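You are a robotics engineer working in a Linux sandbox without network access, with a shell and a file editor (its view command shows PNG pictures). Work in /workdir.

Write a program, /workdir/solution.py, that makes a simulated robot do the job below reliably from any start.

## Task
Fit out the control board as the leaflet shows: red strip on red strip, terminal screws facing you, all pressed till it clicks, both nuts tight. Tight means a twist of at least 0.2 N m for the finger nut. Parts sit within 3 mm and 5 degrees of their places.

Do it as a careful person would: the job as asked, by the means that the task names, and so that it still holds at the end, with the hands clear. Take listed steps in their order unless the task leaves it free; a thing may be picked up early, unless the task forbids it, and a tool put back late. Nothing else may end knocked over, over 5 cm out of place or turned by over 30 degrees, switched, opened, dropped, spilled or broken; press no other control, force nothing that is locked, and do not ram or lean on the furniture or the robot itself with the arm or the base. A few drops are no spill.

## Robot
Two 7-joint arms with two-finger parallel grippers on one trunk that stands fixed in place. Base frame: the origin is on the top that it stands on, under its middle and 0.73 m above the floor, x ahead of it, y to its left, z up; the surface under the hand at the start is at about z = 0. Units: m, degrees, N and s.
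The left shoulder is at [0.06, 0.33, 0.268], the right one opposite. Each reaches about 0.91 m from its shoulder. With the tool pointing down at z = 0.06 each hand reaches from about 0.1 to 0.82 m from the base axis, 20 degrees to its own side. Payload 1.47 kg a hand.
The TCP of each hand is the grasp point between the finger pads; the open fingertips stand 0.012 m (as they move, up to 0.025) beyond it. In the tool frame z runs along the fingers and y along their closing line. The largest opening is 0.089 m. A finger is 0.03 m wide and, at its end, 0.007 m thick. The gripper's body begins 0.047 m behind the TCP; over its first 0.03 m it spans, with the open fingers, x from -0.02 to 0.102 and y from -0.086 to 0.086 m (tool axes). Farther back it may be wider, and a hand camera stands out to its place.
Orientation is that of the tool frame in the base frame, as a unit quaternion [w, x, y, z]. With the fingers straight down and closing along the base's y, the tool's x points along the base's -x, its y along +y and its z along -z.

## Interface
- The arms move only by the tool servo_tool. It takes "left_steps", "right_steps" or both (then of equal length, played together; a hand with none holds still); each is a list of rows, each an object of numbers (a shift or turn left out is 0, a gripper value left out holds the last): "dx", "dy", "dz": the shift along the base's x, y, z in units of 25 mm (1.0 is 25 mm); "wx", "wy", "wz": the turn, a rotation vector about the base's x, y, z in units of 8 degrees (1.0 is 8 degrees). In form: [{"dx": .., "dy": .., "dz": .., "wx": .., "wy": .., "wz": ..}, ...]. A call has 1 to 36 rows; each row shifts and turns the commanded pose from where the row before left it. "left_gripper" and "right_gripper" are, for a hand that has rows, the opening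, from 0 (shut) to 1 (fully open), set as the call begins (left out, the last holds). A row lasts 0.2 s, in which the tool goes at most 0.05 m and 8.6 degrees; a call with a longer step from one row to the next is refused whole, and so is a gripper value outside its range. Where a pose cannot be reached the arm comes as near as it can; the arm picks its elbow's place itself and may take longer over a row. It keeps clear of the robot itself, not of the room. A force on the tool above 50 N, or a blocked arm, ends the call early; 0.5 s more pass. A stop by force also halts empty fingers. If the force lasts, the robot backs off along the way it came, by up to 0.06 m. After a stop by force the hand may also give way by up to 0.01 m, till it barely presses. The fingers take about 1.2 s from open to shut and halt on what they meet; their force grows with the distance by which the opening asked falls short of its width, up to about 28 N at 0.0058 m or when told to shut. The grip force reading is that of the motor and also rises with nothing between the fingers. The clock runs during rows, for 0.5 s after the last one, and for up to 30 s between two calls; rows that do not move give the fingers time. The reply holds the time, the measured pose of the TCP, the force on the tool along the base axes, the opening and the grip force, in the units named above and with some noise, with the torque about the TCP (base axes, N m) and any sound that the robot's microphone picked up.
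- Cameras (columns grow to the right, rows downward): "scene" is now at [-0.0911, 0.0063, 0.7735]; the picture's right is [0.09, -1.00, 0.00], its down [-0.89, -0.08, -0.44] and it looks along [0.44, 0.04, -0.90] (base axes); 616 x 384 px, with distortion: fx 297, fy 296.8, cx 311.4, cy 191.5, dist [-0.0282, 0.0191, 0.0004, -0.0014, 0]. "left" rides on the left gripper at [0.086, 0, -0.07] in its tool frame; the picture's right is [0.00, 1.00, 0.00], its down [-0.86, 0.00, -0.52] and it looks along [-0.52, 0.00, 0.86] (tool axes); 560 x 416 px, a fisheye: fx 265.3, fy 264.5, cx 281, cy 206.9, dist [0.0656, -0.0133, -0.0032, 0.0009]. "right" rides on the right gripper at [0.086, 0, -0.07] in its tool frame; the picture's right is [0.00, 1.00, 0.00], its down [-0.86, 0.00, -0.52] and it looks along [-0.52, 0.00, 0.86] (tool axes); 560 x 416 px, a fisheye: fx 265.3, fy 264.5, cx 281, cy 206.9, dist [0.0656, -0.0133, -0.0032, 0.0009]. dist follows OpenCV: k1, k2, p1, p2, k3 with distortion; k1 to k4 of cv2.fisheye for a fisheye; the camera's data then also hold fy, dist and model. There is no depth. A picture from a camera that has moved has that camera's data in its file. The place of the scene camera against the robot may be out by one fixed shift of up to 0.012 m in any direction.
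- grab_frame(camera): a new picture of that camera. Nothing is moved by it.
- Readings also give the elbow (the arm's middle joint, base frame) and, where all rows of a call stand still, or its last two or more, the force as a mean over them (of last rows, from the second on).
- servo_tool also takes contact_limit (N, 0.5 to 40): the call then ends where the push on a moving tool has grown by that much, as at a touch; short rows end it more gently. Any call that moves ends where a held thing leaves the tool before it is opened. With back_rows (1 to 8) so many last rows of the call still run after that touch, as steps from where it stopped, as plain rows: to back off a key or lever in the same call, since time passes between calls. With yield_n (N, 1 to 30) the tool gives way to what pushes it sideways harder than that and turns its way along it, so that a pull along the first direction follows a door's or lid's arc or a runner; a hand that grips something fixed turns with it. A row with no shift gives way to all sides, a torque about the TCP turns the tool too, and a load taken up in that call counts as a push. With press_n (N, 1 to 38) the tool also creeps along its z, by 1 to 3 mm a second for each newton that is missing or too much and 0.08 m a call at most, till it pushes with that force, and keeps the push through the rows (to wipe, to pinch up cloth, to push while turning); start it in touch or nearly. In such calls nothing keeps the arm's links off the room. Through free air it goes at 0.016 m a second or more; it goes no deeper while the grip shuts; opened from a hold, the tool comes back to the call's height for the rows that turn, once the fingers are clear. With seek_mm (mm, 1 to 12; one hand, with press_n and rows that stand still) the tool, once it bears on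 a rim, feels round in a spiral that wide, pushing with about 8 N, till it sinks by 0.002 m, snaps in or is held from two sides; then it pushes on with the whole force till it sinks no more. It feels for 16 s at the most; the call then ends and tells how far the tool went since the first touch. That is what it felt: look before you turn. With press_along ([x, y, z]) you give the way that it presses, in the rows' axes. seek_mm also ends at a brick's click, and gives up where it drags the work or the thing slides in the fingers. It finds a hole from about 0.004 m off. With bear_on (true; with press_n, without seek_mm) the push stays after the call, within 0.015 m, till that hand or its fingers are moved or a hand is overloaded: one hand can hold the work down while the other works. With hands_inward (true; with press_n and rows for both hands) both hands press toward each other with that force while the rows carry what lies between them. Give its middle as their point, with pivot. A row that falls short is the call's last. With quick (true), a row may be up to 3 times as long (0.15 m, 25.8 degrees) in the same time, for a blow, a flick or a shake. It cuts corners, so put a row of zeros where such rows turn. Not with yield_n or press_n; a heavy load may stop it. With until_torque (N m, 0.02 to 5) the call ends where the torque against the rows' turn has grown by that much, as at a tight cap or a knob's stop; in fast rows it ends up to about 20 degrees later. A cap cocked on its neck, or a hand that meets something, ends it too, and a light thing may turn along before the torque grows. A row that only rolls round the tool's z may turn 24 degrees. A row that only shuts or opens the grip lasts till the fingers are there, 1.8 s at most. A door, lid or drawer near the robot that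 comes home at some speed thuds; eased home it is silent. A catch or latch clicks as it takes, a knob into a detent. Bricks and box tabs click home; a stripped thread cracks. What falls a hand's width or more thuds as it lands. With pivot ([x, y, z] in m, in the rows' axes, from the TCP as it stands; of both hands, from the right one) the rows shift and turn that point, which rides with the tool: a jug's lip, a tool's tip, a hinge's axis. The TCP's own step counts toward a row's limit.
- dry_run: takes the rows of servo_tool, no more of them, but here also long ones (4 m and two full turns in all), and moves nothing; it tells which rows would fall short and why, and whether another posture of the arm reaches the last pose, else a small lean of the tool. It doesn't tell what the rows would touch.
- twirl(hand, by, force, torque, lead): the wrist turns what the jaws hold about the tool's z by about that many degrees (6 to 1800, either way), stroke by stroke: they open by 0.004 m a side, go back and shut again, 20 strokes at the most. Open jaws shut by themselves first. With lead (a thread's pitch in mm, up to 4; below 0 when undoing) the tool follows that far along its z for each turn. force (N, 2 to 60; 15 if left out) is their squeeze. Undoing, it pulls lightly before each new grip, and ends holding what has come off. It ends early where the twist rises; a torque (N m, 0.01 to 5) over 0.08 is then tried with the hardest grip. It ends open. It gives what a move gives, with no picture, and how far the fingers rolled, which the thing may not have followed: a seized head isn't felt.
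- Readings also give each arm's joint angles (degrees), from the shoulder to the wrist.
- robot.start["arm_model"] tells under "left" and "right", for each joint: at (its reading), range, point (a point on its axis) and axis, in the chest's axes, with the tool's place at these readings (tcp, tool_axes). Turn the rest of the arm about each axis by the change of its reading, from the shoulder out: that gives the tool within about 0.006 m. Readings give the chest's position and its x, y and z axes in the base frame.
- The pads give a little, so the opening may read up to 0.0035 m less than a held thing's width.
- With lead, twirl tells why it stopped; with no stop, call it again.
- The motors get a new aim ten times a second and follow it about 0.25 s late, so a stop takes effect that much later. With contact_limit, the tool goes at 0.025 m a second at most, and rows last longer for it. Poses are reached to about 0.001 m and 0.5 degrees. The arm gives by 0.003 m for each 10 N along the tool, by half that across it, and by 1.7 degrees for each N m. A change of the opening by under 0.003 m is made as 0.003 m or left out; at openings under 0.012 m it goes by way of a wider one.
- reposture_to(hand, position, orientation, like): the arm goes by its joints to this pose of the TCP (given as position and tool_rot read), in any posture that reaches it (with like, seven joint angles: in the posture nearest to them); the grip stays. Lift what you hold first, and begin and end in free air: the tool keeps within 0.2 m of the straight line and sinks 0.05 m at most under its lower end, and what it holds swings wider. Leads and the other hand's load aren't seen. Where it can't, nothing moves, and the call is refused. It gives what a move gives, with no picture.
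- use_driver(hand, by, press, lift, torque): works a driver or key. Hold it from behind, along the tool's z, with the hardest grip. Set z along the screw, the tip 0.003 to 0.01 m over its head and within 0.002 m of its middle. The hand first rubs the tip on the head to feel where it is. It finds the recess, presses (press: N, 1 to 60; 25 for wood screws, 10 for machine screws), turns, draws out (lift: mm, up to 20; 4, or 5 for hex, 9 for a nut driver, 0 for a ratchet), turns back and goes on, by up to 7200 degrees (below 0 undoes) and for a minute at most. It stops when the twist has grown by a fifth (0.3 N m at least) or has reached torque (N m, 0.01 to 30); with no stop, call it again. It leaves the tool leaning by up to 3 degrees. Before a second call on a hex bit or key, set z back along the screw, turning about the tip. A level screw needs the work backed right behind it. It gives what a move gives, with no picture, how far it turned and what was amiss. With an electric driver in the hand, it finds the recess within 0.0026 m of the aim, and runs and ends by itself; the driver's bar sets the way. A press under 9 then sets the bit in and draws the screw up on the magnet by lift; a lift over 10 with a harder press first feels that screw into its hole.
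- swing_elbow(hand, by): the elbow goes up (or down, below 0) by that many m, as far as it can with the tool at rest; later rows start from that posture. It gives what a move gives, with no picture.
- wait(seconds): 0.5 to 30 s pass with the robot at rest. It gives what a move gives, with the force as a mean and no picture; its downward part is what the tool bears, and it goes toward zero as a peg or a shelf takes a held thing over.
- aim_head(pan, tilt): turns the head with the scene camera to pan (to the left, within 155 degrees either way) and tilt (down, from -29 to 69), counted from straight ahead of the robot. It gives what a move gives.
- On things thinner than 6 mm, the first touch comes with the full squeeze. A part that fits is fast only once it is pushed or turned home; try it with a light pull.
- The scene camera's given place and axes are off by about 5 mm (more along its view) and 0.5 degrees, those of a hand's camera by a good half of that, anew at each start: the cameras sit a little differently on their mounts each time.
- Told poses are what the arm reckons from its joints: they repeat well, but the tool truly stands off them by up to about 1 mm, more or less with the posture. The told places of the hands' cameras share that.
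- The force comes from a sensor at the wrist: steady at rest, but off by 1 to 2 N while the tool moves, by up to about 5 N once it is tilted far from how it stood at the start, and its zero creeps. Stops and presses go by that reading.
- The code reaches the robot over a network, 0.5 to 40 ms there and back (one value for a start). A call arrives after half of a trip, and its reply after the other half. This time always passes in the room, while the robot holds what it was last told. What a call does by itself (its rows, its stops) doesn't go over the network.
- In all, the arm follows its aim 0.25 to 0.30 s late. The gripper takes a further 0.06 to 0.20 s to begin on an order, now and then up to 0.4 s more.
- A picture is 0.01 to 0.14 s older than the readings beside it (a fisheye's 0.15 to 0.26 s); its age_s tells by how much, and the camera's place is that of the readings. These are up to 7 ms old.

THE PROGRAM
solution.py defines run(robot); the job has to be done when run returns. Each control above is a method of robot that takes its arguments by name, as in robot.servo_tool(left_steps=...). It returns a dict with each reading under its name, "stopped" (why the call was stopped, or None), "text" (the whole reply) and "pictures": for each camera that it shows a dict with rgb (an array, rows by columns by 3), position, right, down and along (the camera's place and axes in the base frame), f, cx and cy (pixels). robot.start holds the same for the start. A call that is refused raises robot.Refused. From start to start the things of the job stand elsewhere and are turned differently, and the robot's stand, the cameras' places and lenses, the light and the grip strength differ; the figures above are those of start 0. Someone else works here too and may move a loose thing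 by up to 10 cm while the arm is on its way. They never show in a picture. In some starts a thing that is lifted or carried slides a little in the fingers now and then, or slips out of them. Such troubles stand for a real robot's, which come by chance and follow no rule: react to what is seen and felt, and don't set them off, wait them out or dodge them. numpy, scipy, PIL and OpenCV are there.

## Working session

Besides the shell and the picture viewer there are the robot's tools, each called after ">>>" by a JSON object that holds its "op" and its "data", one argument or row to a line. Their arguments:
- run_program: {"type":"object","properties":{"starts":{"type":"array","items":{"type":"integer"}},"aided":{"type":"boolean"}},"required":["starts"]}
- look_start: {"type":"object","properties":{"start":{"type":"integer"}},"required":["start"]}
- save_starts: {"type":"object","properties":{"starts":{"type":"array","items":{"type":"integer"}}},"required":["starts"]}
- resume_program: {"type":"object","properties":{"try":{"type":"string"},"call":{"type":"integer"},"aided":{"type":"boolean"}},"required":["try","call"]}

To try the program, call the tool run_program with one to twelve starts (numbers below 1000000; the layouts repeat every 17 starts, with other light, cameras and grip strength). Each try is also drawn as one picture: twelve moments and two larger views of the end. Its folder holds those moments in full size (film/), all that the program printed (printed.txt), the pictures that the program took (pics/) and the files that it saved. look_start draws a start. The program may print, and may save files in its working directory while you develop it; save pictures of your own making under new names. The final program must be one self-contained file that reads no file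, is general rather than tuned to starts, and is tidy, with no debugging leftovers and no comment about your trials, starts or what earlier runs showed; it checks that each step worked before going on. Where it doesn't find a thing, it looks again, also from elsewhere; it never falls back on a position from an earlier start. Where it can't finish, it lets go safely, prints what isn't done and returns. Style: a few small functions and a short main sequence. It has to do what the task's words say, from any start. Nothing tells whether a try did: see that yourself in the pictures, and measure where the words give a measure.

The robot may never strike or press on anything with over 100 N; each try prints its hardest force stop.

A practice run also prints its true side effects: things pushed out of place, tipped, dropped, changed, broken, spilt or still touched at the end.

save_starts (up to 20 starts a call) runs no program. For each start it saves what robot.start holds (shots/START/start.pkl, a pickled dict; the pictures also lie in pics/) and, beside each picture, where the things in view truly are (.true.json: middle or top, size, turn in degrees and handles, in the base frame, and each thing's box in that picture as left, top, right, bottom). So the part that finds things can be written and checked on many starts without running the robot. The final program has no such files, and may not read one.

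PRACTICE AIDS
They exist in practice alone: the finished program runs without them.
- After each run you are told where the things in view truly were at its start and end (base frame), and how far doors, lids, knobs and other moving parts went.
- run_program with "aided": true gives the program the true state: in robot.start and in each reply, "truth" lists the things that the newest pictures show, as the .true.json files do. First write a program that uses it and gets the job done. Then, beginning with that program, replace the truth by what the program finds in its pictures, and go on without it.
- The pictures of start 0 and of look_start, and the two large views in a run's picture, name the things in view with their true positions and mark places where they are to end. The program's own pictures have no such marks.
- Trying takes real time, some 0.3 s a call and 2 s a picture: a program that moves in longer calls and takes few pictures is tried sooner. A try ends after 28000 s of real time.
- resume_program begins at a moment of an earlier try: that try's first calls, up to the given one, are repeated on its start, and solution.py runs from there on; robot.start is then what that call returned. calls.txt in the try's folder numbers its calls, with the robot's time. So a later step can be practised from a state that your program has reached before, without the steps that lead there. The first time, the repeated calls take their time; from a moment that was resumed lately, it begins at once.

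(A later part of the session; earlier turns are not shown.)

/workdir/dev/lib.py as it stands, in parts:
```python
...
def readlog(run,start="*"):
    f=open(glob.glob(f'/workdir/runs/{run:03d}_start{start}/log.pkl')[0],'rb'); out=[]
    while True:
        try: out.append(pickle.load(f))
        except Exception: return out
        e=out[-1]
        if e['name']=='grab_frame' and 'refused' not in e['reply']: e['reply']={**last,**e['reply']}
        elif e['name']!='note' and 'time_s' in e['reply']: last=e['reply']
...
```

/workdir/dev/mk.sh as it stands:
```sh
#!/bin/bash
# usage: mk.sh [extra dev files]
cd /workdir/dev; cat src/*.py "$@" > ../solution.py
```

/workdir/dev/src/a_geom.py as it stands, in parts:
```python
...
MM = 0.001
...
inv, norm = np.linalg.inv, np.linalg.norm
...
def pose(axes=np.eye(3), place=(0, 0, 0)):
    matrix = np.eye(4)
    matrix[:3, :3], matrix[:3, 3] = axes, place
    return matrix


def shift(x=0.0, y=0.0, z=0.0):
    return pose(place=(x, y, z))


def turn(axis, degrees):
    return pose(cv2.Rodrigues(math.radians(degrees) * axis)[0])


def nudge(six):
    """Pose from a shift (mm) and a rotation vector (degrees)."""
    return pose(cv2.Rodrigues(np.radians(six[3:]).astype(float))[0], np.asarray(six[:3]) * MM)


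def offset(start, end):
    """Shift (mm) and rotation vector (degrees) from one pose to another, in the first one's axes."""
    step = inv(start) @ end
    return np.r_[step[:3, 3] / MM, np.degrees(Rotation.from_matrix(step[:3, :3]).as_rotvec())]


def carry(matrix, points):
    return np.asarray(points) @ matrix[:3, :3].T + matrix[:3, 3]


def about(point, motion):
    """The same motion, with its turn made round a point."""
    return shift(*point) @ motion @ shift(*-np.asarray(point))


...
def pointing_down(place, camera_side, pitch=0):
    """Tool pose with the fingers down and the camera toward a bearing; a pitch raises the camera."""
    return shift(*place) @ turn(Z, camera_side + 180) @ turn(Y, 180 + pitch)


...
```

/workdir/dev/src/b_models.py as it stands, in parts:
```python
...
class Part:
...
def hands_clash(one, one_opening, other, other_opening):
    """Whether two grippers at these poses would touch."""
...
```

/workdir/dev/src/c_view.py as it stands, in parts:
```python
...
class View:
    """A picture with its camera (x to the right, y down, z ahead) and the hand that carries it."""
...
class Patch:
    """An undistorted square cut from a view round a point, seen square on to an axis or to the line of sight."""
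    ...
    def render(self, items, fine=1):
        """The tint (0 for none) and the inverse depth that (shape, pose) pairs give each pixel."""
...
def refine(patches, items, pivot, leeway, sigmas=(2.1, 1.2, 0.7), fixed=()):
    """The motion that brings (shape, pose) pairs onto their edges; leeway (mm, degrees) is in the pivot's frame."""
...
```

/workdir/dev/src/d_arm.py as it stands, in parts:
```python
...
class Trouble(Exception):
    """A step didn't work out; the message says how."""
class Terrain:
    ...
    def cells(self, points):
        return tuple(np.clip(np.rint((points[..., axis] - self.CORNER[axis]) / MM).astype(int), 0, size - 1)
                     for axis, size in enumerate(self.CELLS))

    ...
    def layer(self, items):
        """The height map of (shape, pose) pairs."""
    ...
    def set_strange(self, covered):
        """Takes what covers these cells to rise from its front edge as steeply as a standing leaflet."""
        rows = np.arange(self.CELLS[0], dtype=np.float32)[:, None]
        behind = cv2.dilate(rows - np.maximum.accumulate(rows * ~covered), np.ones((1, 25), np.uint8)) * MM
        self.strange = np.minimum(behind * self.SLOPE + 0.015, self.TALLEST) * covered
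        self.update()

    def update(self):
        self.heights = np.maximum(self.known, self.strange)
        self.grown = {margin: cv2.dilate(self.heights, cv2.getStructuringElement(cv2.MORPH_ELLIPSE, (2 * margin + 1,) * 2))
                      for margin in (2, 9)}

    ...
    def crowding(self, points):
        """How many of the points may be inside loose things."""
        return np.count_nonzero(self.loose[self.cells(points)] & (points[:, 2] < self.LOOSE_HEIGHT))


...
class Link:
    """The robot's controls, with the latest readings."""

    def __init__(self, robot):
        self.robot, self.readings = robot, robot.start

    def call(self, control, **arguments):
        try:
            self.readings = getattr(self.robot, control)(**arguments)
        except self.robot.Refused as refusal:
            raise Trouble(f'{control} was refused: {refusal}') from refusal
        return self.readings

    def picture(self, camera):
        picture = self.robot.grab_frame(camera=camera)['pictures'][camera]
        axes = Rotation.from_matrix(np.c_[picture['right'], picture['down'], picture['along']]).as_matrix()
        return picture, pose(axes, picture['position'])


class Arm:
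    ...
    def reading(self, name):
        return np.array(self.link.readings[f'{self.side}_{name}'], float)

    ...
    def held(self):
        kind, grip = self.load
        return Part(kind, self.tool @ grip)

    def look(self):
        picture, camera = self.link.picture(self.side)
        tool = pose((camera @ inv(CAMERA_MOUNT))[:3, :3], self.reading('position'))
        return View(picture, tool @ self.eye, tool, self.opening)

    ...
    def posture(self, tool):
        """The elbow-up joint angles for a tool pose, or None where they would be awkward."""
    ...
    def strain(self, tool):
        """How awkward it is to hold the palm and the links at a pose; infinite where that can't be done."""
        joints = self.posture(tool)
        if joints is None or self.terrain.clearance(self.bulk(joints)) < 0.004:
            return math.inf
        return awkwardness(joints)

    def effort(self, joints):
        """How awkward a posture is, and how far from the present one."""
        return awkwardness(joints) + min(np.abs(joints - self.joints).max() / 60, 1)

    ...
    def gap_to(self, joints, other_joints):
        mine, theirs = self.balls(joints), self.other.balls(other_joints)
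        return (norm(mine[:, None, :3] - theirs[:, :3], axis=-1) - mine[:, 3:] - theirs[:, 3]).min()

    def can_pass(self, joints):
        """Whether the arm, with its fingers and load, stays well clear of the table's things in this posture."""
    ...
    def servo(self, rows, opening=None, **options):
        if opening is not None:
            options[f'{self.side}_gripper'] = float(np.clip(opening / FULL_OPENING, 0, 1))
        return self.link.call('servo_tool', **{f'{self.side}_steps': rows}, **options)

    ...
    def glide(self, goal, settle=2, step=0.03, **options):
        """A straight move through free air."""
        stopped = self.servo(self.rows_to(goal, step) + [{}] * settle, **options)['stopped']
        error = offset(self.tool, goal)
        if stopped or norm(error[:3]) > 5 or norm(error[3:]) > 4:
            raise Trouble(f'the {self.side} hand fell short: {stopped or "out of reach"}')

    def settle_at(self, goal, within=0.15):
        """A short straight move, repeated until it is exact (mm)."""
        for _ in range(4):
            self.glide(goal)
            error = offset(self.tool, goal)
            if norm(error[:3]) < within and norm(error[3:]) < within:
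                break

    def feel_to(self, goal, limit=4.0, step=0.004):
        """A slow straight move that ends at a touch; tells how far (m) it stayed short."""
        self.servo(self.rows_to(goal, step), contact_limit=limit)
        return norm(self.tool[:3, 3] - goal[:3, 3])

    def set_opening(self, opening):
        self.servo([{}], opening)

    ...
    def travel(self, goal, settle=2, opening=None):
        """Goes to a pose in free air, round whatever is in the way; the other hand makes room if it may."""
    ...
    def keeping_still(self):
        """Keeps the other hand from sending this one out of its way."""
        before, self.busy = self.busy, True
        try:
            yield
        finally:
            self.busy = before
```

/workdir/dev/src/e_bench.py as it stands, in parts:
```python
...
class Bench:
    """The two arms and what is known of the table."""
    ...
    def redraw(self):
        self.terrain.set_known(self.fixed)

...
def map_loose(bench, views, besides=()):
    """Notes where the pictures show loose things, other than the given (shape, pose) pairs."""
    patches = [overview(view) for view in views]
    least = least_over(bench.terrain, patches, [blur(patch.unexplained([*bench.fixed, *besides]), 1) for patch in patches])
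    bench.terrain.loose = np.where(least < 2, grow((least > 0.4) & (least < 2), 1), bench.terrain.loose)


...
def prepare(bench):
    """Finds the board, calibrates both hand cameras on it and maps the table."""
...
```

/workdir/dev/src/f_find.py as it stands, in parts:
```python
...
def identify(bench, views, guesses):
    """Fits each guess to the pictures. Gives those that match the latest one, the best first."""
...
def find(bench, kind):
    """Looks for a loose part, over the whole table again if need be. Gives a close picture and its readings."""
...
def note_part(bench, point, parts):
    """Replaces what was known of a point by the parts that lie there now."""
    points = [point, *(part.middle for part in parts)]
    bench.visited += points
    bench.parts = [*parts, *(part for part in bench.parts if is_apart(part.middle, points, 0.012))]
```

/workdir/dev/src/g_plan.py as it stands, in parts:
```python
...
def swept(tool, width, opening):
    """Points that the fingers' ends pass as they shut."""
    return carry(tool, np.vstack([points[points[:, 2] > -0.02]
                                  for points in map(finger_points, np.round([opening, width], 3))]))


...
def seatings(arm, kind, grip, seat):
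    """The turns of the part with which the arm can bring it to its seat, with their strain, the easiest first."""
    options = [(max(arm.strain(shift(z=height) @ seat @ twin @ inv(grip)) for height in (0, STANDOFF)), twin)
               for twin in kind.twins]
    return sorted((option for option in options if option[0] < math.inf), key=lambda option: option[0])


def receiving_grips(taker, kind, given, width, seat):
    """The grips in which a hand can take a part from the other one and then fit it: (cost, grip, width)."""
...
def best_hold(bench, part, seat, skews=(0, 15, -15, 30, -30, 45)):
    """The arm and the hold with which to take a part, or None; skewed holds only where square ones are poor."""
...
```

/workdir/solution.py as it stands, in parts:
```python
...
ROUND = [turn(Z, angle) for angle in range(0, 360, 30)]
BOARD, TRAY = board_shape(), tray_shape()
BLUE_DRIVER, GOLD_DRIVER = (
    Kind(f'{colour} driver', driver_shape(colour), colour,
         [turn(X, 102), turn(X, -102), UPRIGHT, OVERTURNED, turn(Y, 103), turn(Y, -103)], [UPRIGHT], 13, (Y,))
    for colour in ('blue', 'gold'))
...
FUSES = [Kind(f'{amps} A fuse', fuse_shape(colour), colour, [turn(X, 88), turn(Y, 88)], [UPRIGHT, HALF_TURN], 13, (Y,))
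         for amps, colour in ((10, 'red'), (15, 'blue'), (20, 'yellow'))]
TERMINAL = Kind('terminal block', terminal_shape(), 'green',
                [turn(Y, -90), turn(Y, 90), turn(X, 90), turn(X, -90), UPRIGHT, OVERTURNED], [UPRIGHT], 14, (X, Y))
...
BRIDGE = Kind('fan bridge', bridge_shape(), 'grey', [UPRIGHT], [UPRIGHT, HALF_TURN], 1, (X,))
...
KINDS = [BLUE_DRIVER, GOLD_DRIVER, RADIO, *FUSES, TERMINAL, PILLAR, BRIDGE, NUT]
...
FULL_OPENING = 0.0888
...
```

```bash
cd /workdir/dev; cat > src/h_handle.py <<'E'


# ---------------------------------------------------------------- taking, moving and passing parts

def squeeze(arm, width):
    """Shuts the fingers, and checks that they hold something of about this width."""
    arm.set_opening(0)
    if not max(width * 0.6 - 2 * MM, 2 * MM) < arm.opening < width + 2.5 * MM:
        raise Trouble(f'the {arm.side} fingers shut to {arm.opening / MM:.1f} mm, not to {width / MM:.1f} mm')


def aim(bench, kind, seat):
    """Brings a hand over a loose part and looks again until it is sure of it. Gives the arm, the hold and the part."""
    view, guesses = find(bench, kind)
    views = [view]
    for _ in range(4):
        part = guesses[0]
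        map_loose(bench, views, [part.item])
        plan = best_hold(bench, part, seat)
        if plan is None:
            raise Trouble(f'no hand can get hold of the {kind.name}')
        arm, hold = plan
        arm.travel(shift(z=STANDOFF) @ hold.tool, opening=min(hold.width + 0.035, FULL_OPENING))
        views = [view, arm.look()]
        guesses = identify(bench, views, guesses[:3])
        note_part(bench, part.middle, guesses[:1])
        if not guesses or guesses[0].kind is not kind:
            raise Trouble(f'the {kind.name} is no longer where it was seen')
        seen = guesses[0]
        change = min((offset(part.pose, seen.pose @ twin) for twin in kind.twins), key=norm)
        spin = 0 if kind.twins is ROUND and part.pose[2, 2] ** 2 > 0.9 else (part.pose[:3, :3] @ change[3:])[2]
        if norm(seen.middle - part.middle) < 2 * MM and abs(spin) < 5 and norm(change[3:]) < 16:
            motion = shift(*(seen.middle - part.middle)[:2]) @ about(part.middle, turn(Z, spin))
            hold.tool = motion @ hold.tool
            return arm, hold, Part(kind, motion @ part.pose)
    raise Trouble(f'the pictures of the {kind.name} do not agree')


def take(bench, arm, hold, part):
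    """Lowers the fingers round a part, grips it and lifts it."""
    bench.misses.append(hold.tool)
    arm.glide(shift(z=STANDOFF * 0.7) @ hold.tool, opening=hold.opening)
    if arm.feel_to(hold.tool) > 1.5 * MM:
        raise Trouble(f'the fingers met something on their way to the {part.kind.name}')
    arm.settle_at(hold.tool, 0.4)
    squeeze(arm, hold.width)
    centred = shift(y=-carry(inv(arm.tool), part.middle)[1])
    arm.load = part.kind, centred @ inv(arm.tool) @ part.pose
    arm.glide(shift(z=STANDOFF + 0.005) @ arm.tool, settle=0, step=0.012)
    arm.check_load()
    bench.misses.pop()
    note_part(bench, part.middle, [])


def free_spots(bench, radius):
    """Points of the bare table with room round them, the handiest first."""
    terrain = bench.terrain
    room = cv2.distanceTransform(np.uint8(~terrain.loose & (terrain.heights == 0)), cv2.DIST_L2, 3) * MM
    points = np.mgrid[0.16:0.46:0.015, -0.48:0.48:0.015, :1].T.reshape(-1, 3)
    spare = room[terrain.cells(points)] - radius
    cost = -np.minimum(spare, 0.035) * 12 + np.abs(points[:, 0] - 0.28) + np.abs(points[:, 1]) * 0.3
    return points[spare > 0.005][np.argsort(cost[spare > 0.005])]


def set_down(bench, arm, seat, lying=None):
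    """Puts the held part on the bare table, as it lay before, at a place from which it can be taken and fitted."""
    kind, grip = arm.load
    lying = arm.held.pose if lying is None else lying
    lying = shift(*-carry(lying, kind.shape.middle)[:2], -carry(lying, kind.shape.corners)[:, 2].min()) @ lying
    options = []
    for rank, spot in enumerate(free_spots(bench, kind.shape.radius * (0.4 if kind is BRIDGE else 1))[:200:4]):
        for yaw in range(0, 360, 20):
            part = Part(kind, shift(*spot) @ turn(Z, yaw) @ lying)
            joints = arm.posture(part.pose @ inv(grip))
            if joints is not None:
                options.append((rank / 15 + arm.effort(joints) + bench.chance.random() / 2, part))
    for _, part in sorted(options, key=lambda option: option[0]):
        tool = part.pose @ inv(grip)
        points = np.vstack([carry(part.pose, kind.points), swept(tool, arm.opening, arm.opening + 0.012)])
        if (bench.terrain.heights[bench.terrain.cells(points)].any() or bench.terrain.crowding(points)
                or arm.strain(tool) + arm.strain(shift(z=STANDOFF + 0.005) @ tool) == math.inf):
            continue
        plan = best_hold(bench, part, seat, skews=(0,))
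        if plan and plan[1].purpose != 'move':
            arm.travel(shift(z=STANDOFF + 0.005) @ tool, settle=0)
            arm.feel_to(shift(z=3 * MM) @ tool, 3)
            arm.feel_to(shift(z=-MM) @ tool, 3, MM)
            let_go(arm)
            bench.terrain.loose |= bench.terrain.layer([part.item]) > 0
            return note_part(bench, part.middle, [part])
    raise Trouble(f'there is no room to put the {kind.name} down')


def let_go(arm, by=0.01):
    arm.load = None
    arm.set_opening(arm.opening + by)
    arm.glide(shift(z=STANDOFF + 0.005) @ arm.tool, settle=0, step=0.012)


def meeting(bench, arm, relations):
    """A pose for a hand, low over the bare table, at which the other one can take up one of some lists of poses
    (in the first hand's frame). The lists come with a cost; gives the pose and the number of the list."""
    other, options = arm.other, []
    for _ in range(3000):
        x, y, z, side, pitch, roll = bench.chance.uniform((0.14, -0.25, 0.08, 0, -100, -40), (0.45, 0.25, 0.22, 360, 100, 40))
        tool = pointing_down((x, y, z), side, pitch) @ turn(X, roll)
        if tool[1, 2] * arm.sign < -0.2 or (joints := arm.posture(tool)) is None:
            continue
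        over_board = (np.abs(carry(inv(bench.board), (x, y, 0))[:2]) < (0.11, 0.145)).all()
        for number, (cost, poses) in enumerate(relations):
            if (tool @ poses[0])[2, 2] < 0.2 and (facing := other.posture(tool @ poses[0])) is not None:
                options.append((cost + arm.effort(joints) + other.effort(facing) + 2 * over_board + 10 * z, number, tool, joints))
    for _, number, tool, joints in sorted(options, key=lambda option: option[0]):
        postures = [other.posture(tool @ step) for step in relations[number][1]]
        if (all(facing is not None and other.can_pass(facing) for facing in postures)
                and arm.gap_to(joints, postures[0]) > 0.005 and all(
                    arm.posture(tool @ shift(z=-back)) is not None and arm.can_pass(arm.posture(tool @ shift(z=-back)))
                    for back in (0, 0.05))):
            return tool, number
    raise Trouble('the hands find no place to meet')


def gauge(holder, views, leeway=(3, 1, 3, 3, 15, 3)):
    """Corrects the held part's pose in the fingers, in which it may have slid or turned, from pictures."""
    kind, grip = holder.load
    part = holder.held
    pivot, radius = pose(holder.tool[:3, :3], part.middle), kind.shape.radius
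    hands = [arm.fingers for arm in (holder, holder.other)]
    patches = [Patch(view, part.middle, radius * 1.6, past_fingers=False) for view in views]
    poses = [pivot @ turn(Y, angle) @ inv(pivot) @ part.pose for angle in (0, 15, -15, 30, -30)]
    fits = [(*refine(patches, [(kind.shape, placed)], pivot, leeway, (3.2, 2.1), hands), placed) for placed in poses]
    motion, _, placed = max(fits, key=lambda entry: entry[1])
    placed = refine(patches, [(kind.shape, motion @ placed)], pivot, leeway, (1.2, 0.7), hands)[0] @ motion @ placed
    holder.load = kind, inv(holder.tool) @ placed


def hand_over(bench, giver, seat):
    """Passes the held part to the other hand, which takes it by its head. Gives that arm."""
    taker, (kind, given) = giver.other, giver.load
    grips = receiving_grips(taker, kind, given, giver.opening, seat)
    tool, number = meeting(bench, giver, [(cost, [given @ inv(grip) @ shift(z=-back) for back in (0.06, 0)])
                                          for cost, grip, _ in grips])
    _, grip, width = grips[number]
    giver.travel(tool)
    with giver.keeping_still():
        taker.travel(giver.held.pose @ inv(grip) @ shift(z=-0.06), settle=0)
    taker.glide(giver.held.pose @ inv(grip) @ shift(z=-0.03), settle=3, opening=width + 0.035)
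    giver.check_load()
    gauge(giver, [giver.look(), taker.look()])
    goals = (giver.held.pose @ inv(grip) @ shift(z=-back * MM) for back in np.arange(0, 3, 0.5))
    goal = next((goal for goal in goals if not hands_clash(giver.tool, round(giver.opening, 3), goal, round(width, 3))), None)
    if goal is None:
        raise Trouble(f'too little of the {kind.name} stands out of the fingers')
    taker.glide(goal @ shift(z=-0.018), opening=width + 0.01)
    if taker.feel_to(goal) > 1.5 * MM:
        raise Trouble(f'the fingers met something on their way to the {kind.name}')
    taker.settle_at(goal, 0.4)
    squeeze(taker, width)
    taker.load, giver.load = (kind, inv(goal) @ giver.held.pose), None
    giver.set_opening(giver.opening + 0.012)
    giver.glide(giver.tool @ shift(z=-0.05), settle=3, step=0.012, opening=FULL_OPENING)
    taker.check_load()
    gauge(taker, [giver.look(), taker.look()], (2, 0.01, 2, 0.01, 6, 0.01))
    return taker


def fetch(bench, kind, seat):
    """Gets a part into a hand in a grip in which it can be fitted. Gives that arm."""
    for _ in range(4):
        arm, hold, part = aim(bench, kind, seat)
        take(bench, arm, hold, part)
        if hold.purpose == 'move':
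            set_down(bench, arm, seat)
        else:
            return arm if hold.purpose == 'fit' else hand_over(bench, arm, seat)
    raise Trouble(f'the {kind.name} cannot be laid so that it can be fitted')
E
python - <<'E'
def sub(f,a,b,n=1):
    s=open(f).read(); assert a in s,(f,a); open(f,'w').write(s.replace(a,b,n))
sub('/workdir/dev/src/d_arm.py','''    def look(self):''','''    def check_load(self):
        if self.opening < 2 * MM:
            kind, self.load = self.load[0], None
            raise Trouble(f'the {kind.name} has left the {self.side} hand')

    def look(self):''')
E
cat > hook.py <<'E'


# ======== development hook (not part of the final program)
import pickle as _pk, time as _tm, sys as _sys, io as _io, zlib as _zl
np.set_printoptions(precision=3, suppress=True, linewidth=200)
cv2.setNumThreads(1)
class Recorder:
    def __init__(self, robot):
        self.r, self.Refused, self.start = robot, robot.Refused, robot.start
        self.f = open('log.pkl', 'wb'); self.t0 = _tm.time(); self.truth = robot.start.get('truth'); self.tag = ''; self.things = {}; self.n = 0
        self.put('start', {}, robot.start)
    def put(self, name, args, reply):
        fr = _sys._getframe(2); stack = []
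        while fr and len(stack) < 12:
            stack.append(fr.f_code.co_name); fr = fr.f_back
        reply = dict(reply)
        reply['pictures'] = {k: {**p, 'rgb': cv2.imencode('.png', np.asarray(p['rgb']))[1]} for k, p in (reply.get('pictures') or {}).items()}
        _pk.dump(dict(name=name, args=args, reply=reply, real=_tm.time() - self.t0, cpu=_tm.process_time(), stack=stack, tag=self.tag, n=self.n), self.f); self.f.flush()
    def note(self, what, **data):
        _pk.dump(dict(name='note', what=what, data=data, tag=self.tag, n=self.n), self.f); self.f.flush()
    def __getattr__(self, name):
        def call(**args):
            self.n += 1
            try: reply = getattr(self.r, name)(**args)
            except self.Refused as e:
                self.put(name, args, dict(refused=str(e))); raise
            if reply.get('truth') is not None: self.truth = reply['truth']
            self.put(name, args, reply); return reply
        return call
_NAMED = {**{k.name: k for k in KINDS}, **{k.name + '.s': k.shape for k in KINDS}, 'BOARD': BOARD, 'TRAY': TRAY}
def _name(o): return next(k for k, v in _NAMED.items() if v is o)
def checkpoint(bench, label):
    t = bench.terrain; rec = bench.link.robot
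    d = dict(board=bench.board, fitted=[(_name(s), p) for s, p in bench.fitted], scenery=[(_name(s), p) for s, p in bench.scenery], visited=bench.visited,
             parts=[(p.kind.name, p.pose) for p in bench.parts], misses=bench.misses, strange=t.strange > 0, loose=t.loose, n=rec.n,
             arms=[(a.eye, a.load and (a.load[0].name, a.load[1])) for a in bench.arms], readings={k: v for k, v in bench.link.readings.items() if k not in ('pictures',)})
    if getattr(bench, '_saved', None) is not bench.views:
        bench._saved, bench._vf = bench.views, f'views_{rec.n}.pkl'
        open(bench._vf, 'wb').write(_zl.compress(_pk.dumps([{**v.__dict__, 'rgb': v.rgb.astype(np.float16)} for v in bench.views]), 1))
    d['views'] = bench._vf
    open(f'cp_{label}.pkl', 'wb').write(_zl.compress(_pk.dumps(d), 1))
    print(f'[{label}] call {rec.n} t={bench.link.readings["time_s"]:.0f} real={_tm.time() - rec.t0:.0f} cpu={_tm.process_time():.0f}', flush=True)
def restore(bench, folder, label, readings=False):
    d = _pk.loads(_zl.decompress(open(f'{folder}/cp_{label}.pkl', 'rb').read()))
    bench.board, bench.visited, bench.misses = d['board'], d['visited'], d['misses']
    bench.fitted, bench.scenery = ([(_NAMED[s], p) for s, p in d[k]] for k in ('fitted', 'scenery'))
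    bench.parts = [Part(_NAMED[k], p) for k, p in d['parts']]
    bench.redraw(); bench.terrain.set_strange(d['strange']); bench.terrain.loose = d['loose']
    for a, (eye, load) in zip(bench.arms, d['arms']): a.eye, a.load = eye, load and (_NAMED[load[0]], load[1])
    bench.views = []
    for v in _pk.loads(_zl.decompress(open(f'{folder}/{d["views"]}', 'rb').read())):
        w = View.__new__(View); w.__dict__.update(v); w.rgb = w.rgb.astype(np.float32); bench.views.append(w)
    if readings: bench.link.readings = d['readings']
    return d
def _sheet(name, patches, *scenes):
    rows = []
    for scene in ((), *scenes):
        row = []
        for P in patches:
            k = max(1, 300 // P.size); im = np.clip(cv2.resize(P.rgb * (.5 + .5 * P.usable[..., None]).astype(np.float32), None, fx=k, fy=k, interpolation=cv2.INTER_CUBIC), 0, 255)
            im = (255 * (im / 255) ** .7).astype(np.uint8)[:, :, ::-1].copy()
            if scene:
                t = P.render(scene, k)[0]; e = (t != np.roll(t, 1, 0)) | (t != np.roll(t, 1, 1)); im[e] = im[e] * .4 + np.array([255, 255, 0]) * .6
            row.append(cv2.resize(im, (300, 300), interpolation=cv2.INTER_AREA))
        rows.append(np.hstack(row))
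    cv2.imwrite(name, np.hstack(rows), [cv2.IMWRITE_JPEG_QUALITY, 90])
_gauge = gauge
def gauge(holder, views, *a, **k):
    before = holder.load[1]; rec = holder.link.robot
    rec.note('gauge', side=holder.side, kind=holder.load[0].name, grip=before, hands=[(x.tool, x.opening) for x in (holder, holder.other)], eyes={x.side: x.eye for x in (holder, holder.other)})
    try: return _gauge(holder, views, *a, **k)
    finally:
        if holder.load:
            kind, grip = holder.load; c = pose(place=carry(before, kind.shape.middle))
            print('   gauge', rec.n, holder.side, offset(c, grip @ inv(before) @ c).round(1))
            _sheet(f'g_{rec.n:04d}.jpg', [Patch(v, holder.held.middle, kind.shape.radius * 1.8, past_fingers=False) for v in views], [holder.held.item, holder.fingers, holder.other.fingers])
_take = take
def take(bench, arm, hold, part):
    print('   take', bench.link.robot.n, part.kind.name, (part.middle / MM).round(), arm.side, hold.purpose, 'pitch', round(math.degrees(math.asin(hold.tool[2, 0]))), flush=True)
    return _take(bench, arm, hold, part)
E
cat > x2.py <<'E'
def probe(bench, arm, seat, top, offsets, limit=3):
    kind, grip = arm.load
    for off in offsets:
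        goal = seat @ nudge(np.array(off, float)) @ inv(grip)
        arm.settle_at(shift(z=top + 0.003) @ goal)
        arm.feel_to(goal, limit, MM)
        arm.servo([{}] * 3)
        print('     ', off, 'left', offset(seat, arm.tool @ grip).round(1), arm.reading('mean force').round(1), round(arm.opening / MM, 1), arm.link.readings['text'].split('\n')[0][:0])
        arm.glide(shift(z=top + 0.003) @ goal, settle=0, step=0.004)
def run(robot):
    robot = Recorder(robot); bench = Bench(robot)
    prepare(bench); checkpoint(bench, 'ready')
    for label, kind, place, top in (('drv', BLUE_DRIVER, (34, 70, 12.3), 6.1), ('fuse', FUSES[2], (-36, 20, 12.4), 6.5), ('term', TERMINAL, (-40, -42, 10.5), 7.9)):
        socket = shift(*np.array(place) * MM)
        arm = fetch(bench, kind, bench.board @ socket)
        grip = arm.load[1]
        socket = socket @ seatings(arm, kind, grip, bench.board @ socket)[0][1]
        arm.glide(arm.tool @ shift(z=-0.03), settle=0)
        arm.travel(shift(z=0.03) @ bench.board @ socket @ inv(grip), settle=3)
        view = arm.look()
        motion = refine([Patch(view, carry(bench.board, socket[:3, 3]), 0.06)], bench.assembly, bench.board @ socket, (3, 3, 0, 0, 0, 2), fixed=[arm.held.item])[0]
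        print('board', offset(bench.board @ socket, motion @ bench.board @ socket)); bench.board = motion @ bench.board
        gauge(arm, [view], (2, 0.01, 0.3, 0.01, 1, 0.01))
        checkpoint(bench, label)
        seat = bench.board @ socket
        probe(bench, arm, seat, top * MM, [(x, 0, 0, 0, 0, 0) for x in (2.5, 1.5, 1, -2.5, -1.5, -1)] + [(0, y, 0, 0, 0, 0) for y in (1.5, 1, -1.5, -1)] + [(0,) * 6])
        arm.settle_at(shift(z=top * MM + 0.002) @ seat @ inv(arm.load[1]))
        for k in range(14):
            r = arm.servo([{'dz': -0.04}, {}, {}, {}]); f = arm.reading('mean force')
            print('   push', offset(seat, arm.held.pose)[:3].round(1), f.round(1), [l for l in r['text'].split('\n') if 'sound' in l.lower() or 'click' in l.lower()], r['stopped'])
            if f[2] > 30: break
        let_go(arm); arm.look(); bench.fitted.append((kind.shape, socket)); bench.redraw()
E
./mk.sh hook.py x2.py; cd ..; python -c "import solution"
```

```text
(no output)
```

>>> {"op": "run_program", "data": {
  "starts": [0]
}}

```text
start 0: the program crashed; ended at 298 s after 208 calls; force stops 0; side effects: none; picture: runs/010_start0/film.png
truly, at the start (base frame, m): bridge pillar middle [0.392, 0.396, 0.013], turned 100.0 degrees; bridge pillar middle [0.469, 0.136, 0.013], turned -34.0 degrees; fan bridge middle [0.341, 0.26, 0.007], turned -12.0 degrees; blue motor driver middle [0.179, 0.193, 0.007], turned 58.0 degrees; blue motor driver middle [0.443, -0.018, 0.007], turned -76.0 degrees; blue motor driver middle [0.117, -0.12, 0.007], turned 14.0 degrees; blue motor driver middle [0.28, -0.115, 0.007], turned 111.0 degrees; gold motor driver middle [0.282, -0.288, 0.007], turned 57.0 degrees; gold motor driver middle [0.146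, -0.008, 0.007], turned -76.0 degrees; radio module middle [0.492, 0.085, 0.007], turned 147.0 degrees; ten amp fuse middle [0.196, -0.046, 0.002], turned -86.0 degrees; fifteen amp fuse middle [0.473, -0.211, 0.002], turned 52.0 degrees; twenty amp fuse middle [0.219, -0.092, 0.002], turned -130.0 degrees; terminal block middle [0.437, 0.068, 0.006], turned 151.0 degrees; terminal block middle [0.213, -0.235, 0.006], turned 102.0 degrees; terminal block middle [0.191, 0.008, 0.006], turned 132.0 degrees
truly, at the end (base frame, m): bridge pillar middle [0.392, 0.396, 0.013], turned 100.0 degrees; bridge pillar middle [0.469, 0.136, 0.013], turned -34.0 degrees; fan bridge middle [0.341, 0.26, 0.007], turned -12.0 degrees; blue motor driver middle [0.179, 0.193, 0.007], turned 58.0 degrees; blue motor driver middle [0.443, -0.018, 0.007], turned -76.0 degrees; blue motor driver middle [0.117, -0.12, 0.007], turned 14.0 degrees; blue motor driver middle [0.374, 0.14, 0.025], turned -90.0 degrees; gold motor driver middle [0.282, -0.288, 0.007], turned 57.0 degrees; gold motor driver middle [0.146, -0.008, 0.007], turned -76.0 degrees; radio module middle [0.492, 0.085, 0.007], turned 147.0 degrees; ten amp fuse middle [0.196, -0.046, 0.002], turned -86.0 degrees; fifteen amp fuse middle [0.473, -0.211, 0.002], turned 52.0 degrees; twenty amp fuse middle [0.219, -0.092, 0.002], turned -130.0 degrees; terminal block middle [0.437, 0.068, 0.006], turned 151.0 degrees; terminal block middle [0.213, -0.235, 0.006], turned 102.0 degrees; terminal block middle [0.191, 0.008, 0.006], turned 132.0 degrees
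6 -0.  -0.2  0. ]
board [ 0.21  -0.834  0.     0.     0.     0.247]
   gauge 111 right [ 1.3  0.  -0.2  0.  -0.2  0. ]
[drv] call 111 t=179 real=218 cpu=35
      (2.5, 0, 0, 0, 0, 0) left [ 2.4  0.7  6.4  0.5 -0.4 -0.2] [ 0.2  0.4 -0. ] 10.0 
      (1.5, 0, 0, 0, 0, 0) left [ 1.7  0.6  6.  -0.1  0.1 -0.2] [ 0.2  0.2 -0.1] 10.0 
      (1, 0, 0, 0, 0, 0) left [1.2 0.3 6.6 0.3 0.1 0.4] [0.4 0.7 0.2] 10.0 
      (-2.5, 0, 0, 0, 0, 0) left [-2.6  0.1  7.1 -0.3  0.1  0.4] [0.3 0.2 0.2] 10.0 
      (-1.5, 0, 0, 0, 0, 0) left [-1.2  0.1  7.  -0.1  0.1  0.2] [0.3 0.1 0.1] 10.0 
      (-1, 0, 0, 0, 0, 0) left [-1.2  0.9  6.9  0.2 -0.  -0.2] [0.3 0.3 0.4] 10.0 
      (0, 1.5, 0, 0, 0, 0) left [ 0.1  1.5  6.9 -0.2 -0.   0.1] [ 0.3 -0.1  0.3] 10.0 
      (0, 1, 0, 0, 0, 0) left [ 0.6  0.8  6.5 -0.2  0.1 -0.5] [ 1.7 -0.1  0.8] 10.0 
      (0, -1.5, 0, 0, 0, 0) left [ 0.9 -0.9  6.9  0.4 -0.3 -0. ] [ 0.2 -0.3  0.5] 10.0 
      (0, -1, 0, 0, 0, 0) left [ 0.4 -1.8  6.6 -0.1  0.2 -0. ] [0.3 0.3 0.4] 10.0 
      (0, 0, 0, 0, 0, 0) left [-0.4 -0.2  6.9 -0.1  0.2 -0. ] [0.2 0.2 0.6] 10.0 
   push [ 0.3 -0.2  7.7] [ 0.2 -0.1 -0.1] [] None
   push [ 0.4 -0.   6.7] [ 0.1 -0.1  0.2] [] None
   push [0.6 0.2 6.3] [0.4 0.1 1.5] [] None
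   push [0.6 0.2 6.4] [2.3 0.  2.6] [] None
   push [0.6 0.2 6.3] [ 2.4 -0.8  4.4] [] None
   push [0.6 0.2 6.3] [ 1.8 -1.6  6.3] [] None
   push [1.4 0.3 2.8] [3.9 1.2 2.4] [] None
   push [1.4 0.4 2.3] [3.2 2.  3.3] [] None
   push [1.4 0.4 2.3] [3.  1.8 4. ] [] None
   push [1.2 0.4 2.1] [2.4 0.9 5.9] [] None
   push [1.2 0.4 2.1] [ 1.8 -0.   7.7] [] None
   push [1.2 0.6 2.1] [ 1.3 -0.8  9.5] [] None
   push [1.2 0.8 2. ] [ 0.7 -1.5 11.3] [] None
   push [1.2 0.7 2. ] [ 0.  -2.6 13.3] [] None
Traceback (most recent call last):
  File "solution.py", line 1591, in run
    let_go(arm); arm.look(); bench.fitted.append((kind.shape, socket)); bench.redraw()
    ~~~~~~^^^^^
  File "solution.py", line 1400, in let_go
    arm.glide(shift(z=STANDOFF + 0.005) @ arm.tool, settle=0, step=0.012)
    ~~~~~~~~~^^^^^^^^^^^^^^^^^^^^^^^^^^^^^^^^^^^^^^^^^^^^^^^^^^^^^^^^^^^^
  File "solution.py", line 807, in glide
    raise Trouble(f'the {self.side} hand fell short: {stopped or "out of reach"}')
<run_path>.Trouble: the right hand fell short: out of reach
```

```bash
cd /workdir/runs/010_start0; head -12 printed.txt; ls; cd /workdir/dev; cat > calls.py <<'E'
from lib import *
log=readlog(int(sys.argv[1]),sys.argv[2]); a,b=int(sys.argv[3]),int(sys.argv[4])
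for e in log:
    if e['name']!='note' and a<=e['n']<=b:
        r=e['reply']; A=e['args']; sd=A.get('hand') or A.get('camera') or ('left' if 'left_steps' in A else 'right')
        st=[s for s in e['stack'] if s not in('call','servo','<module>','run','_run_code','_run_module_code','run_path','picture','_run_module_as_main')]
        if 'refused' in r: print(e['n'],e['name'],r); continue
        if sd=='scene' or 'time_s' not in r: continue
        print(e['n'],f"{r['time_s']:.1f}",sd[0],'<'.join(st[:3]),len(A.get(sd+'_steps',[])),(np.array(r[sd+'_position'])*1000).round(1),np.round(r.get(sd+'_mean force',r[sd+'_ft_force']),1),round(r[sd+'_opening']*1000,1),(r.get('stopped') or '')[:40],r.get('sound',''))
        if len(sys.argv)>5: print(r['text'])
E
python calls.py 10 0 72 116;  python calls.py 10 0 205 208;  python calls.py 10 0 206 206 1
```

```text
[ready] call 70 t=116 real=133 cpu=22
   take 79 blue driver [ 280. -115.    7.] left pass pitch 0
   gauge 95 left [-2.2  0.   0.9  0.3 -6.1  0.8]
   gauge 106 right [-0.4  0.   0.6 -0.  -0.2  0. ]
board [ 0.21  -0.834  0.     0.     0.     0.247]
   gauge 111 right [ 1.3  0.  -0.2  0.  -0.2  0. ]
[drv] call 111 t=179 real=218 cpu=35
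      (2.5, 0, 0, 0, 0, 0) left [ 2.4  0.7  6.4  0.5 -0.4 -0.2] [ 0.2  0.4 -0. ] 10.0 
      (1.5, 0, 0, 0, 0, 0) left [ 1.7  0.6  6.  -0.1  0.1 -0.2] [ 0.2  0.2 -0.1] 10.0 
      (1, 0, 0, 0, 0, 0) left [1.2 0.3 6.6 0.3 0.1 0.4] [0.4 0.7 0.2] 10.0 
      (-2.5, 0, 0, 0, 0, 0) left [-2.6  0.1  7.1 -0.3  0.1  0.4] [0.3 0.2 0.2] 10.0 
      (-1.5, 0, 0, 0, 0, 0) left [-1.2  0.1  7.  -0.1  0.1  0.2] [0.3 0.1 0.1] 10.0 
calls.txt
cp_drv.pkl
cp_ready.pkl
film
film.png
g_0095.jpg
g_0106.jpg
g_0111.jpg
log.pkl
pics
printed.txt
solution.py
views_70.pkl
72 122.8 r glide<travel<close_view 3 [ 454.5 -180.    68.2] [ 0.2 -0.1  0. ] 88.8  
73 122.8 r look<close_view<find 0 [ 454.5 -180.    68.2] [ 0.2 -0.1  0. ] 88.8  
74 127.7 l swing_to<travel<close_view 0 [297.4 -84.8  67.2] [ 0.4 -0.2  0.1] 88.8  
75 128.8 l glide<travel<close_view 3 [298.5 -84.1  67.6] [ 0.2  0.1 -0.2] 88.8  
76 128.8 l look<close_view<find 0 [298.5 -84.1  67.6] [ 0.2  0.1 -0.2] 88.8  
77 132.7 l swing_to<travel<aim 0 [ 286.1 -130.1   65.9] [ 0.2  0.1 -0.3] 88.8  
78 133.9 l glide<travel<aim 3 [ 284.9 -129.7   65.9] [ 0.4  0.2 -0.3] 54.8  
79 133.9 l look<aim<fetch 0 [ 284.9 -129.7   65.9] [ 0.4  0.2 -0.3] 54.8  
80 136.2 l glide<take<take 3 [ 286.3 -129.4   53.1] [ 0.6 -0.1 -0.6] 31.8  
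81 138.2 l feel_to<take<take 7 [ 285.4 -130.5   26.2] [ 0.4 -0.5  0.1] 31.8  
82 139.3 l glide<settle_at<take 3 [ 285.6 -130.4   25.2] [ 0.3 -0.3 -0.2] 31.8  
83 140.5 l glide<settle_at<take 3 [ 285.3 -129.5   25.8] [ 0.2  0.1 -0.1] 31.8  
84 141.7 l glide<settle_at<take 3 [ 285.5 -130.8   26.3] [ 0.4 -0.1 -0.1] 31.8  
85 142.8 l glide<settle_at<take 3 [ 285.8 -129.5   25.3] [ 0.2  0.2 -0. ] 31.8  
86 144.2 l set_opening<squeeze<take 1 [ 285.8 -129.5   25.3] [0.2 0.3 0.1] 20.4  
87 145.7 l glide<take<take 4 [ 285.7 -129.2   70.1] [ 0.3 -0.2  0. ] 20.4  
88 147.3 l glide<travel<hand_over 1 [ 285.9 -129.7   85.5] [ 0.4  0.5 -0.2] 20.4  
89 149.2 l swing_to<travel<hand_over 0 [330.3 180.4 328.5] [-0.2 -0.1 -0.1] 20.4  
90 151.0 l swing_to<travel<hand_over 0 [215.9 112.6 146.9] [ 0.6  1.4 -1. ] 20.4  
91 152.2 l glide<travel<hand_over 3 [216.5 112.4 146.9] [ 1.1  1.9 -0.4] 20.4  
92 155.3 r swing_to<travel<hand_over 0 [180.2  82.2 242.7] [-0.8  0.1  0.5] 88.8  
93 156.8 r glide<hand_over<fetch 5 [187.9  88.9 214.2] [-1.1  0.5  0.5] 45.1  
94 156.8 l look<hand_over<fetch 0 [216.5 112.4 146.9] [ 1.1  1.8 -0.4] 20.4  
95 156.8 r look<hand_over<fetch 0 [187.9  88.9 214.2] [-1.1  0.5  0.5] 45.1  
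96 159.6 r glide<hand_over<fetch 3 [191.9  93.4 205.3] [-0.6 -0.   0.3] 20.4  
97 161.2 r feel_to<hand_over<fetch 5 [196.5  96.8 189.2] [-0.4  0.   0.6] 20.4  
98 162.3 r glide<settle_at<hand_over 3 [195.4  95.6 188. ] [-0.7  0.2  0.4] 20.4  
99 163.5 r glide<settle_at<hand_over 3 [195.4  96.8 189.1] [-0.6  0.1  0.2] 20.4  
100 164.7 r glide<settle_at<hand_over 3 [195.5  95.9 188. ] [-0.3 -0.1  0.3] 20.4  
101 165.8 r glide<settle_at<hand_over 3 [195.6  96.2 188.3] [-0.6  0.   0.3] 20.4  
102 167.4 r set_opening<squeeze<hand_over 1 [195.5  96.3 188.5] [-0.5  0.1  0.4] 10.7  
103 168.6 l set_opening<hand_over<fetch 1 [216.3 112.4 145.8] [ 0.7  1.5 -0.3] 32.9  
104 170.7 l glide<hand_over<fetch 8 [257.3 140.9 152.5] [ 0.6  1.9 -1. ] 88.8  
105 170.7 l look<hand_over<fetch 0 [257.3 140.9 152.5] [ 0.6  1.9 -1. ] 88.8  
106 170.7 r look<hand_over<fetch 0 [195.5  96.3 188.4] [-0.2  0.4  0.4] 10.4  
107 173.3 r glide 1 [191.   92.2 217.7] [-0.2  0.7  0.2] 10.4  
108 175.2 l swing_to<travel<park 0 [269.5 580.7 330.2] [ 0.4  0.4 -0.2] 88.8  
109 177.9 r swing_to<travel 0 [373.9 140.2  80.6] [ 0.2 -0.1 -0.2] 10.4  
110 179.3 r glide<travel 4 [374.  140.3  80.7] [0.1 0.  0.1] 10.4  
111 179.3 r look 0 [374.  140.3  80.7] [0.1 0.  0.1] 10.4  
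112 181.6 r glide<settle_at<probe 3 [374.9 138.8  59.4] [ 0.5  0.1 -0.1] 10.0  
113 182.8 r glide<settle_at<probe 3 [375.2 139.9  59.7] [ 0.   0.  -0.2] 10.0  
114 183.9 r glide<settle_at<probe 3 [376.  138.8  59.4] [0.  0.1 0. ] 10.0  
115 185.1 r glide<settle_at<probe 3 [375.  139.9  59.4] [ 0.1  0.1 -0.1] 10.0  
116 186.9 r feel_to<probe 9 [374.7 139.7  56.4] [-0.1  1.3 -0.2] 10.0 stopped in row 7 (right hand): the force 
205 293.2 r  4 [373.8 139.9  52.4] [ 0.7 -1.5 11.3] 10.0  
206 294.5 r  4 [373.8 139.9  52.4] [ 0.  -2.6 13.3] 10.0  
207 296.5 r set_opening<let_go 1 [373.5 139.2  51.8] [-0.  -0.8  0.3] 19.6  
208 297.9 r glide<let_go 4 [372.3 138.6  89.6] [ 0.2 -0.3 -0.4] 20.0  
206 294.5 r  4 [373.8 139.9  52.4] [ 0.  -2.6 13.3] 10.0  
time_s: 294.5
left_position: [0.2696, 0.5802, 0.3302]
left_tool_rot: [0.0, 0.905, 0.424, 0.001]
left_ft_force: [-0.2, -0.4, 0.0]
left_mean force: [-0.09, -0.25, -0.07]
left_wrist_torque: [0.06, -0.04, 0.0]
left_opening: 0.0888
left_grip_force: 0.0
left_joint angles: [-50.9, -29.8, 0.7, 127.8, 0.3, 81.9, -0.2]
left_elbow: [-0.0032, 0.2522, 0.548]
right_position: [0.3738, 0.1399, 0.0524]
right_tool_rot: [0.0, 1.0, 0.005, 0.006]
right_ft_force: [0.1, -2.7, 13.1]
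right_mean force: [0.03, -2.62, 13.29]
right_wrist_torque: [-0.16, 0.03, -0.03]
right_opening: 0.01
right_grip_force: 28.6
right_joint angles: [55.5, 30.8, 1.0, 105.6, -1.6, 43.3, 56.9]
right_elbow: [0.1699, -0.1692, 0.4929]
right joints allow a turn about the tool's z of: [150.0, -260.0]
chest position: [-0.0001, -0.0002, 0.2681]
chest axes: [[1.0, 0.0, 0.0002], [0.0, 1.0, 0.0001], [-0.0002, -0.0001, 1.0]]
head pan, tilt: [0.0, 60.0]
```

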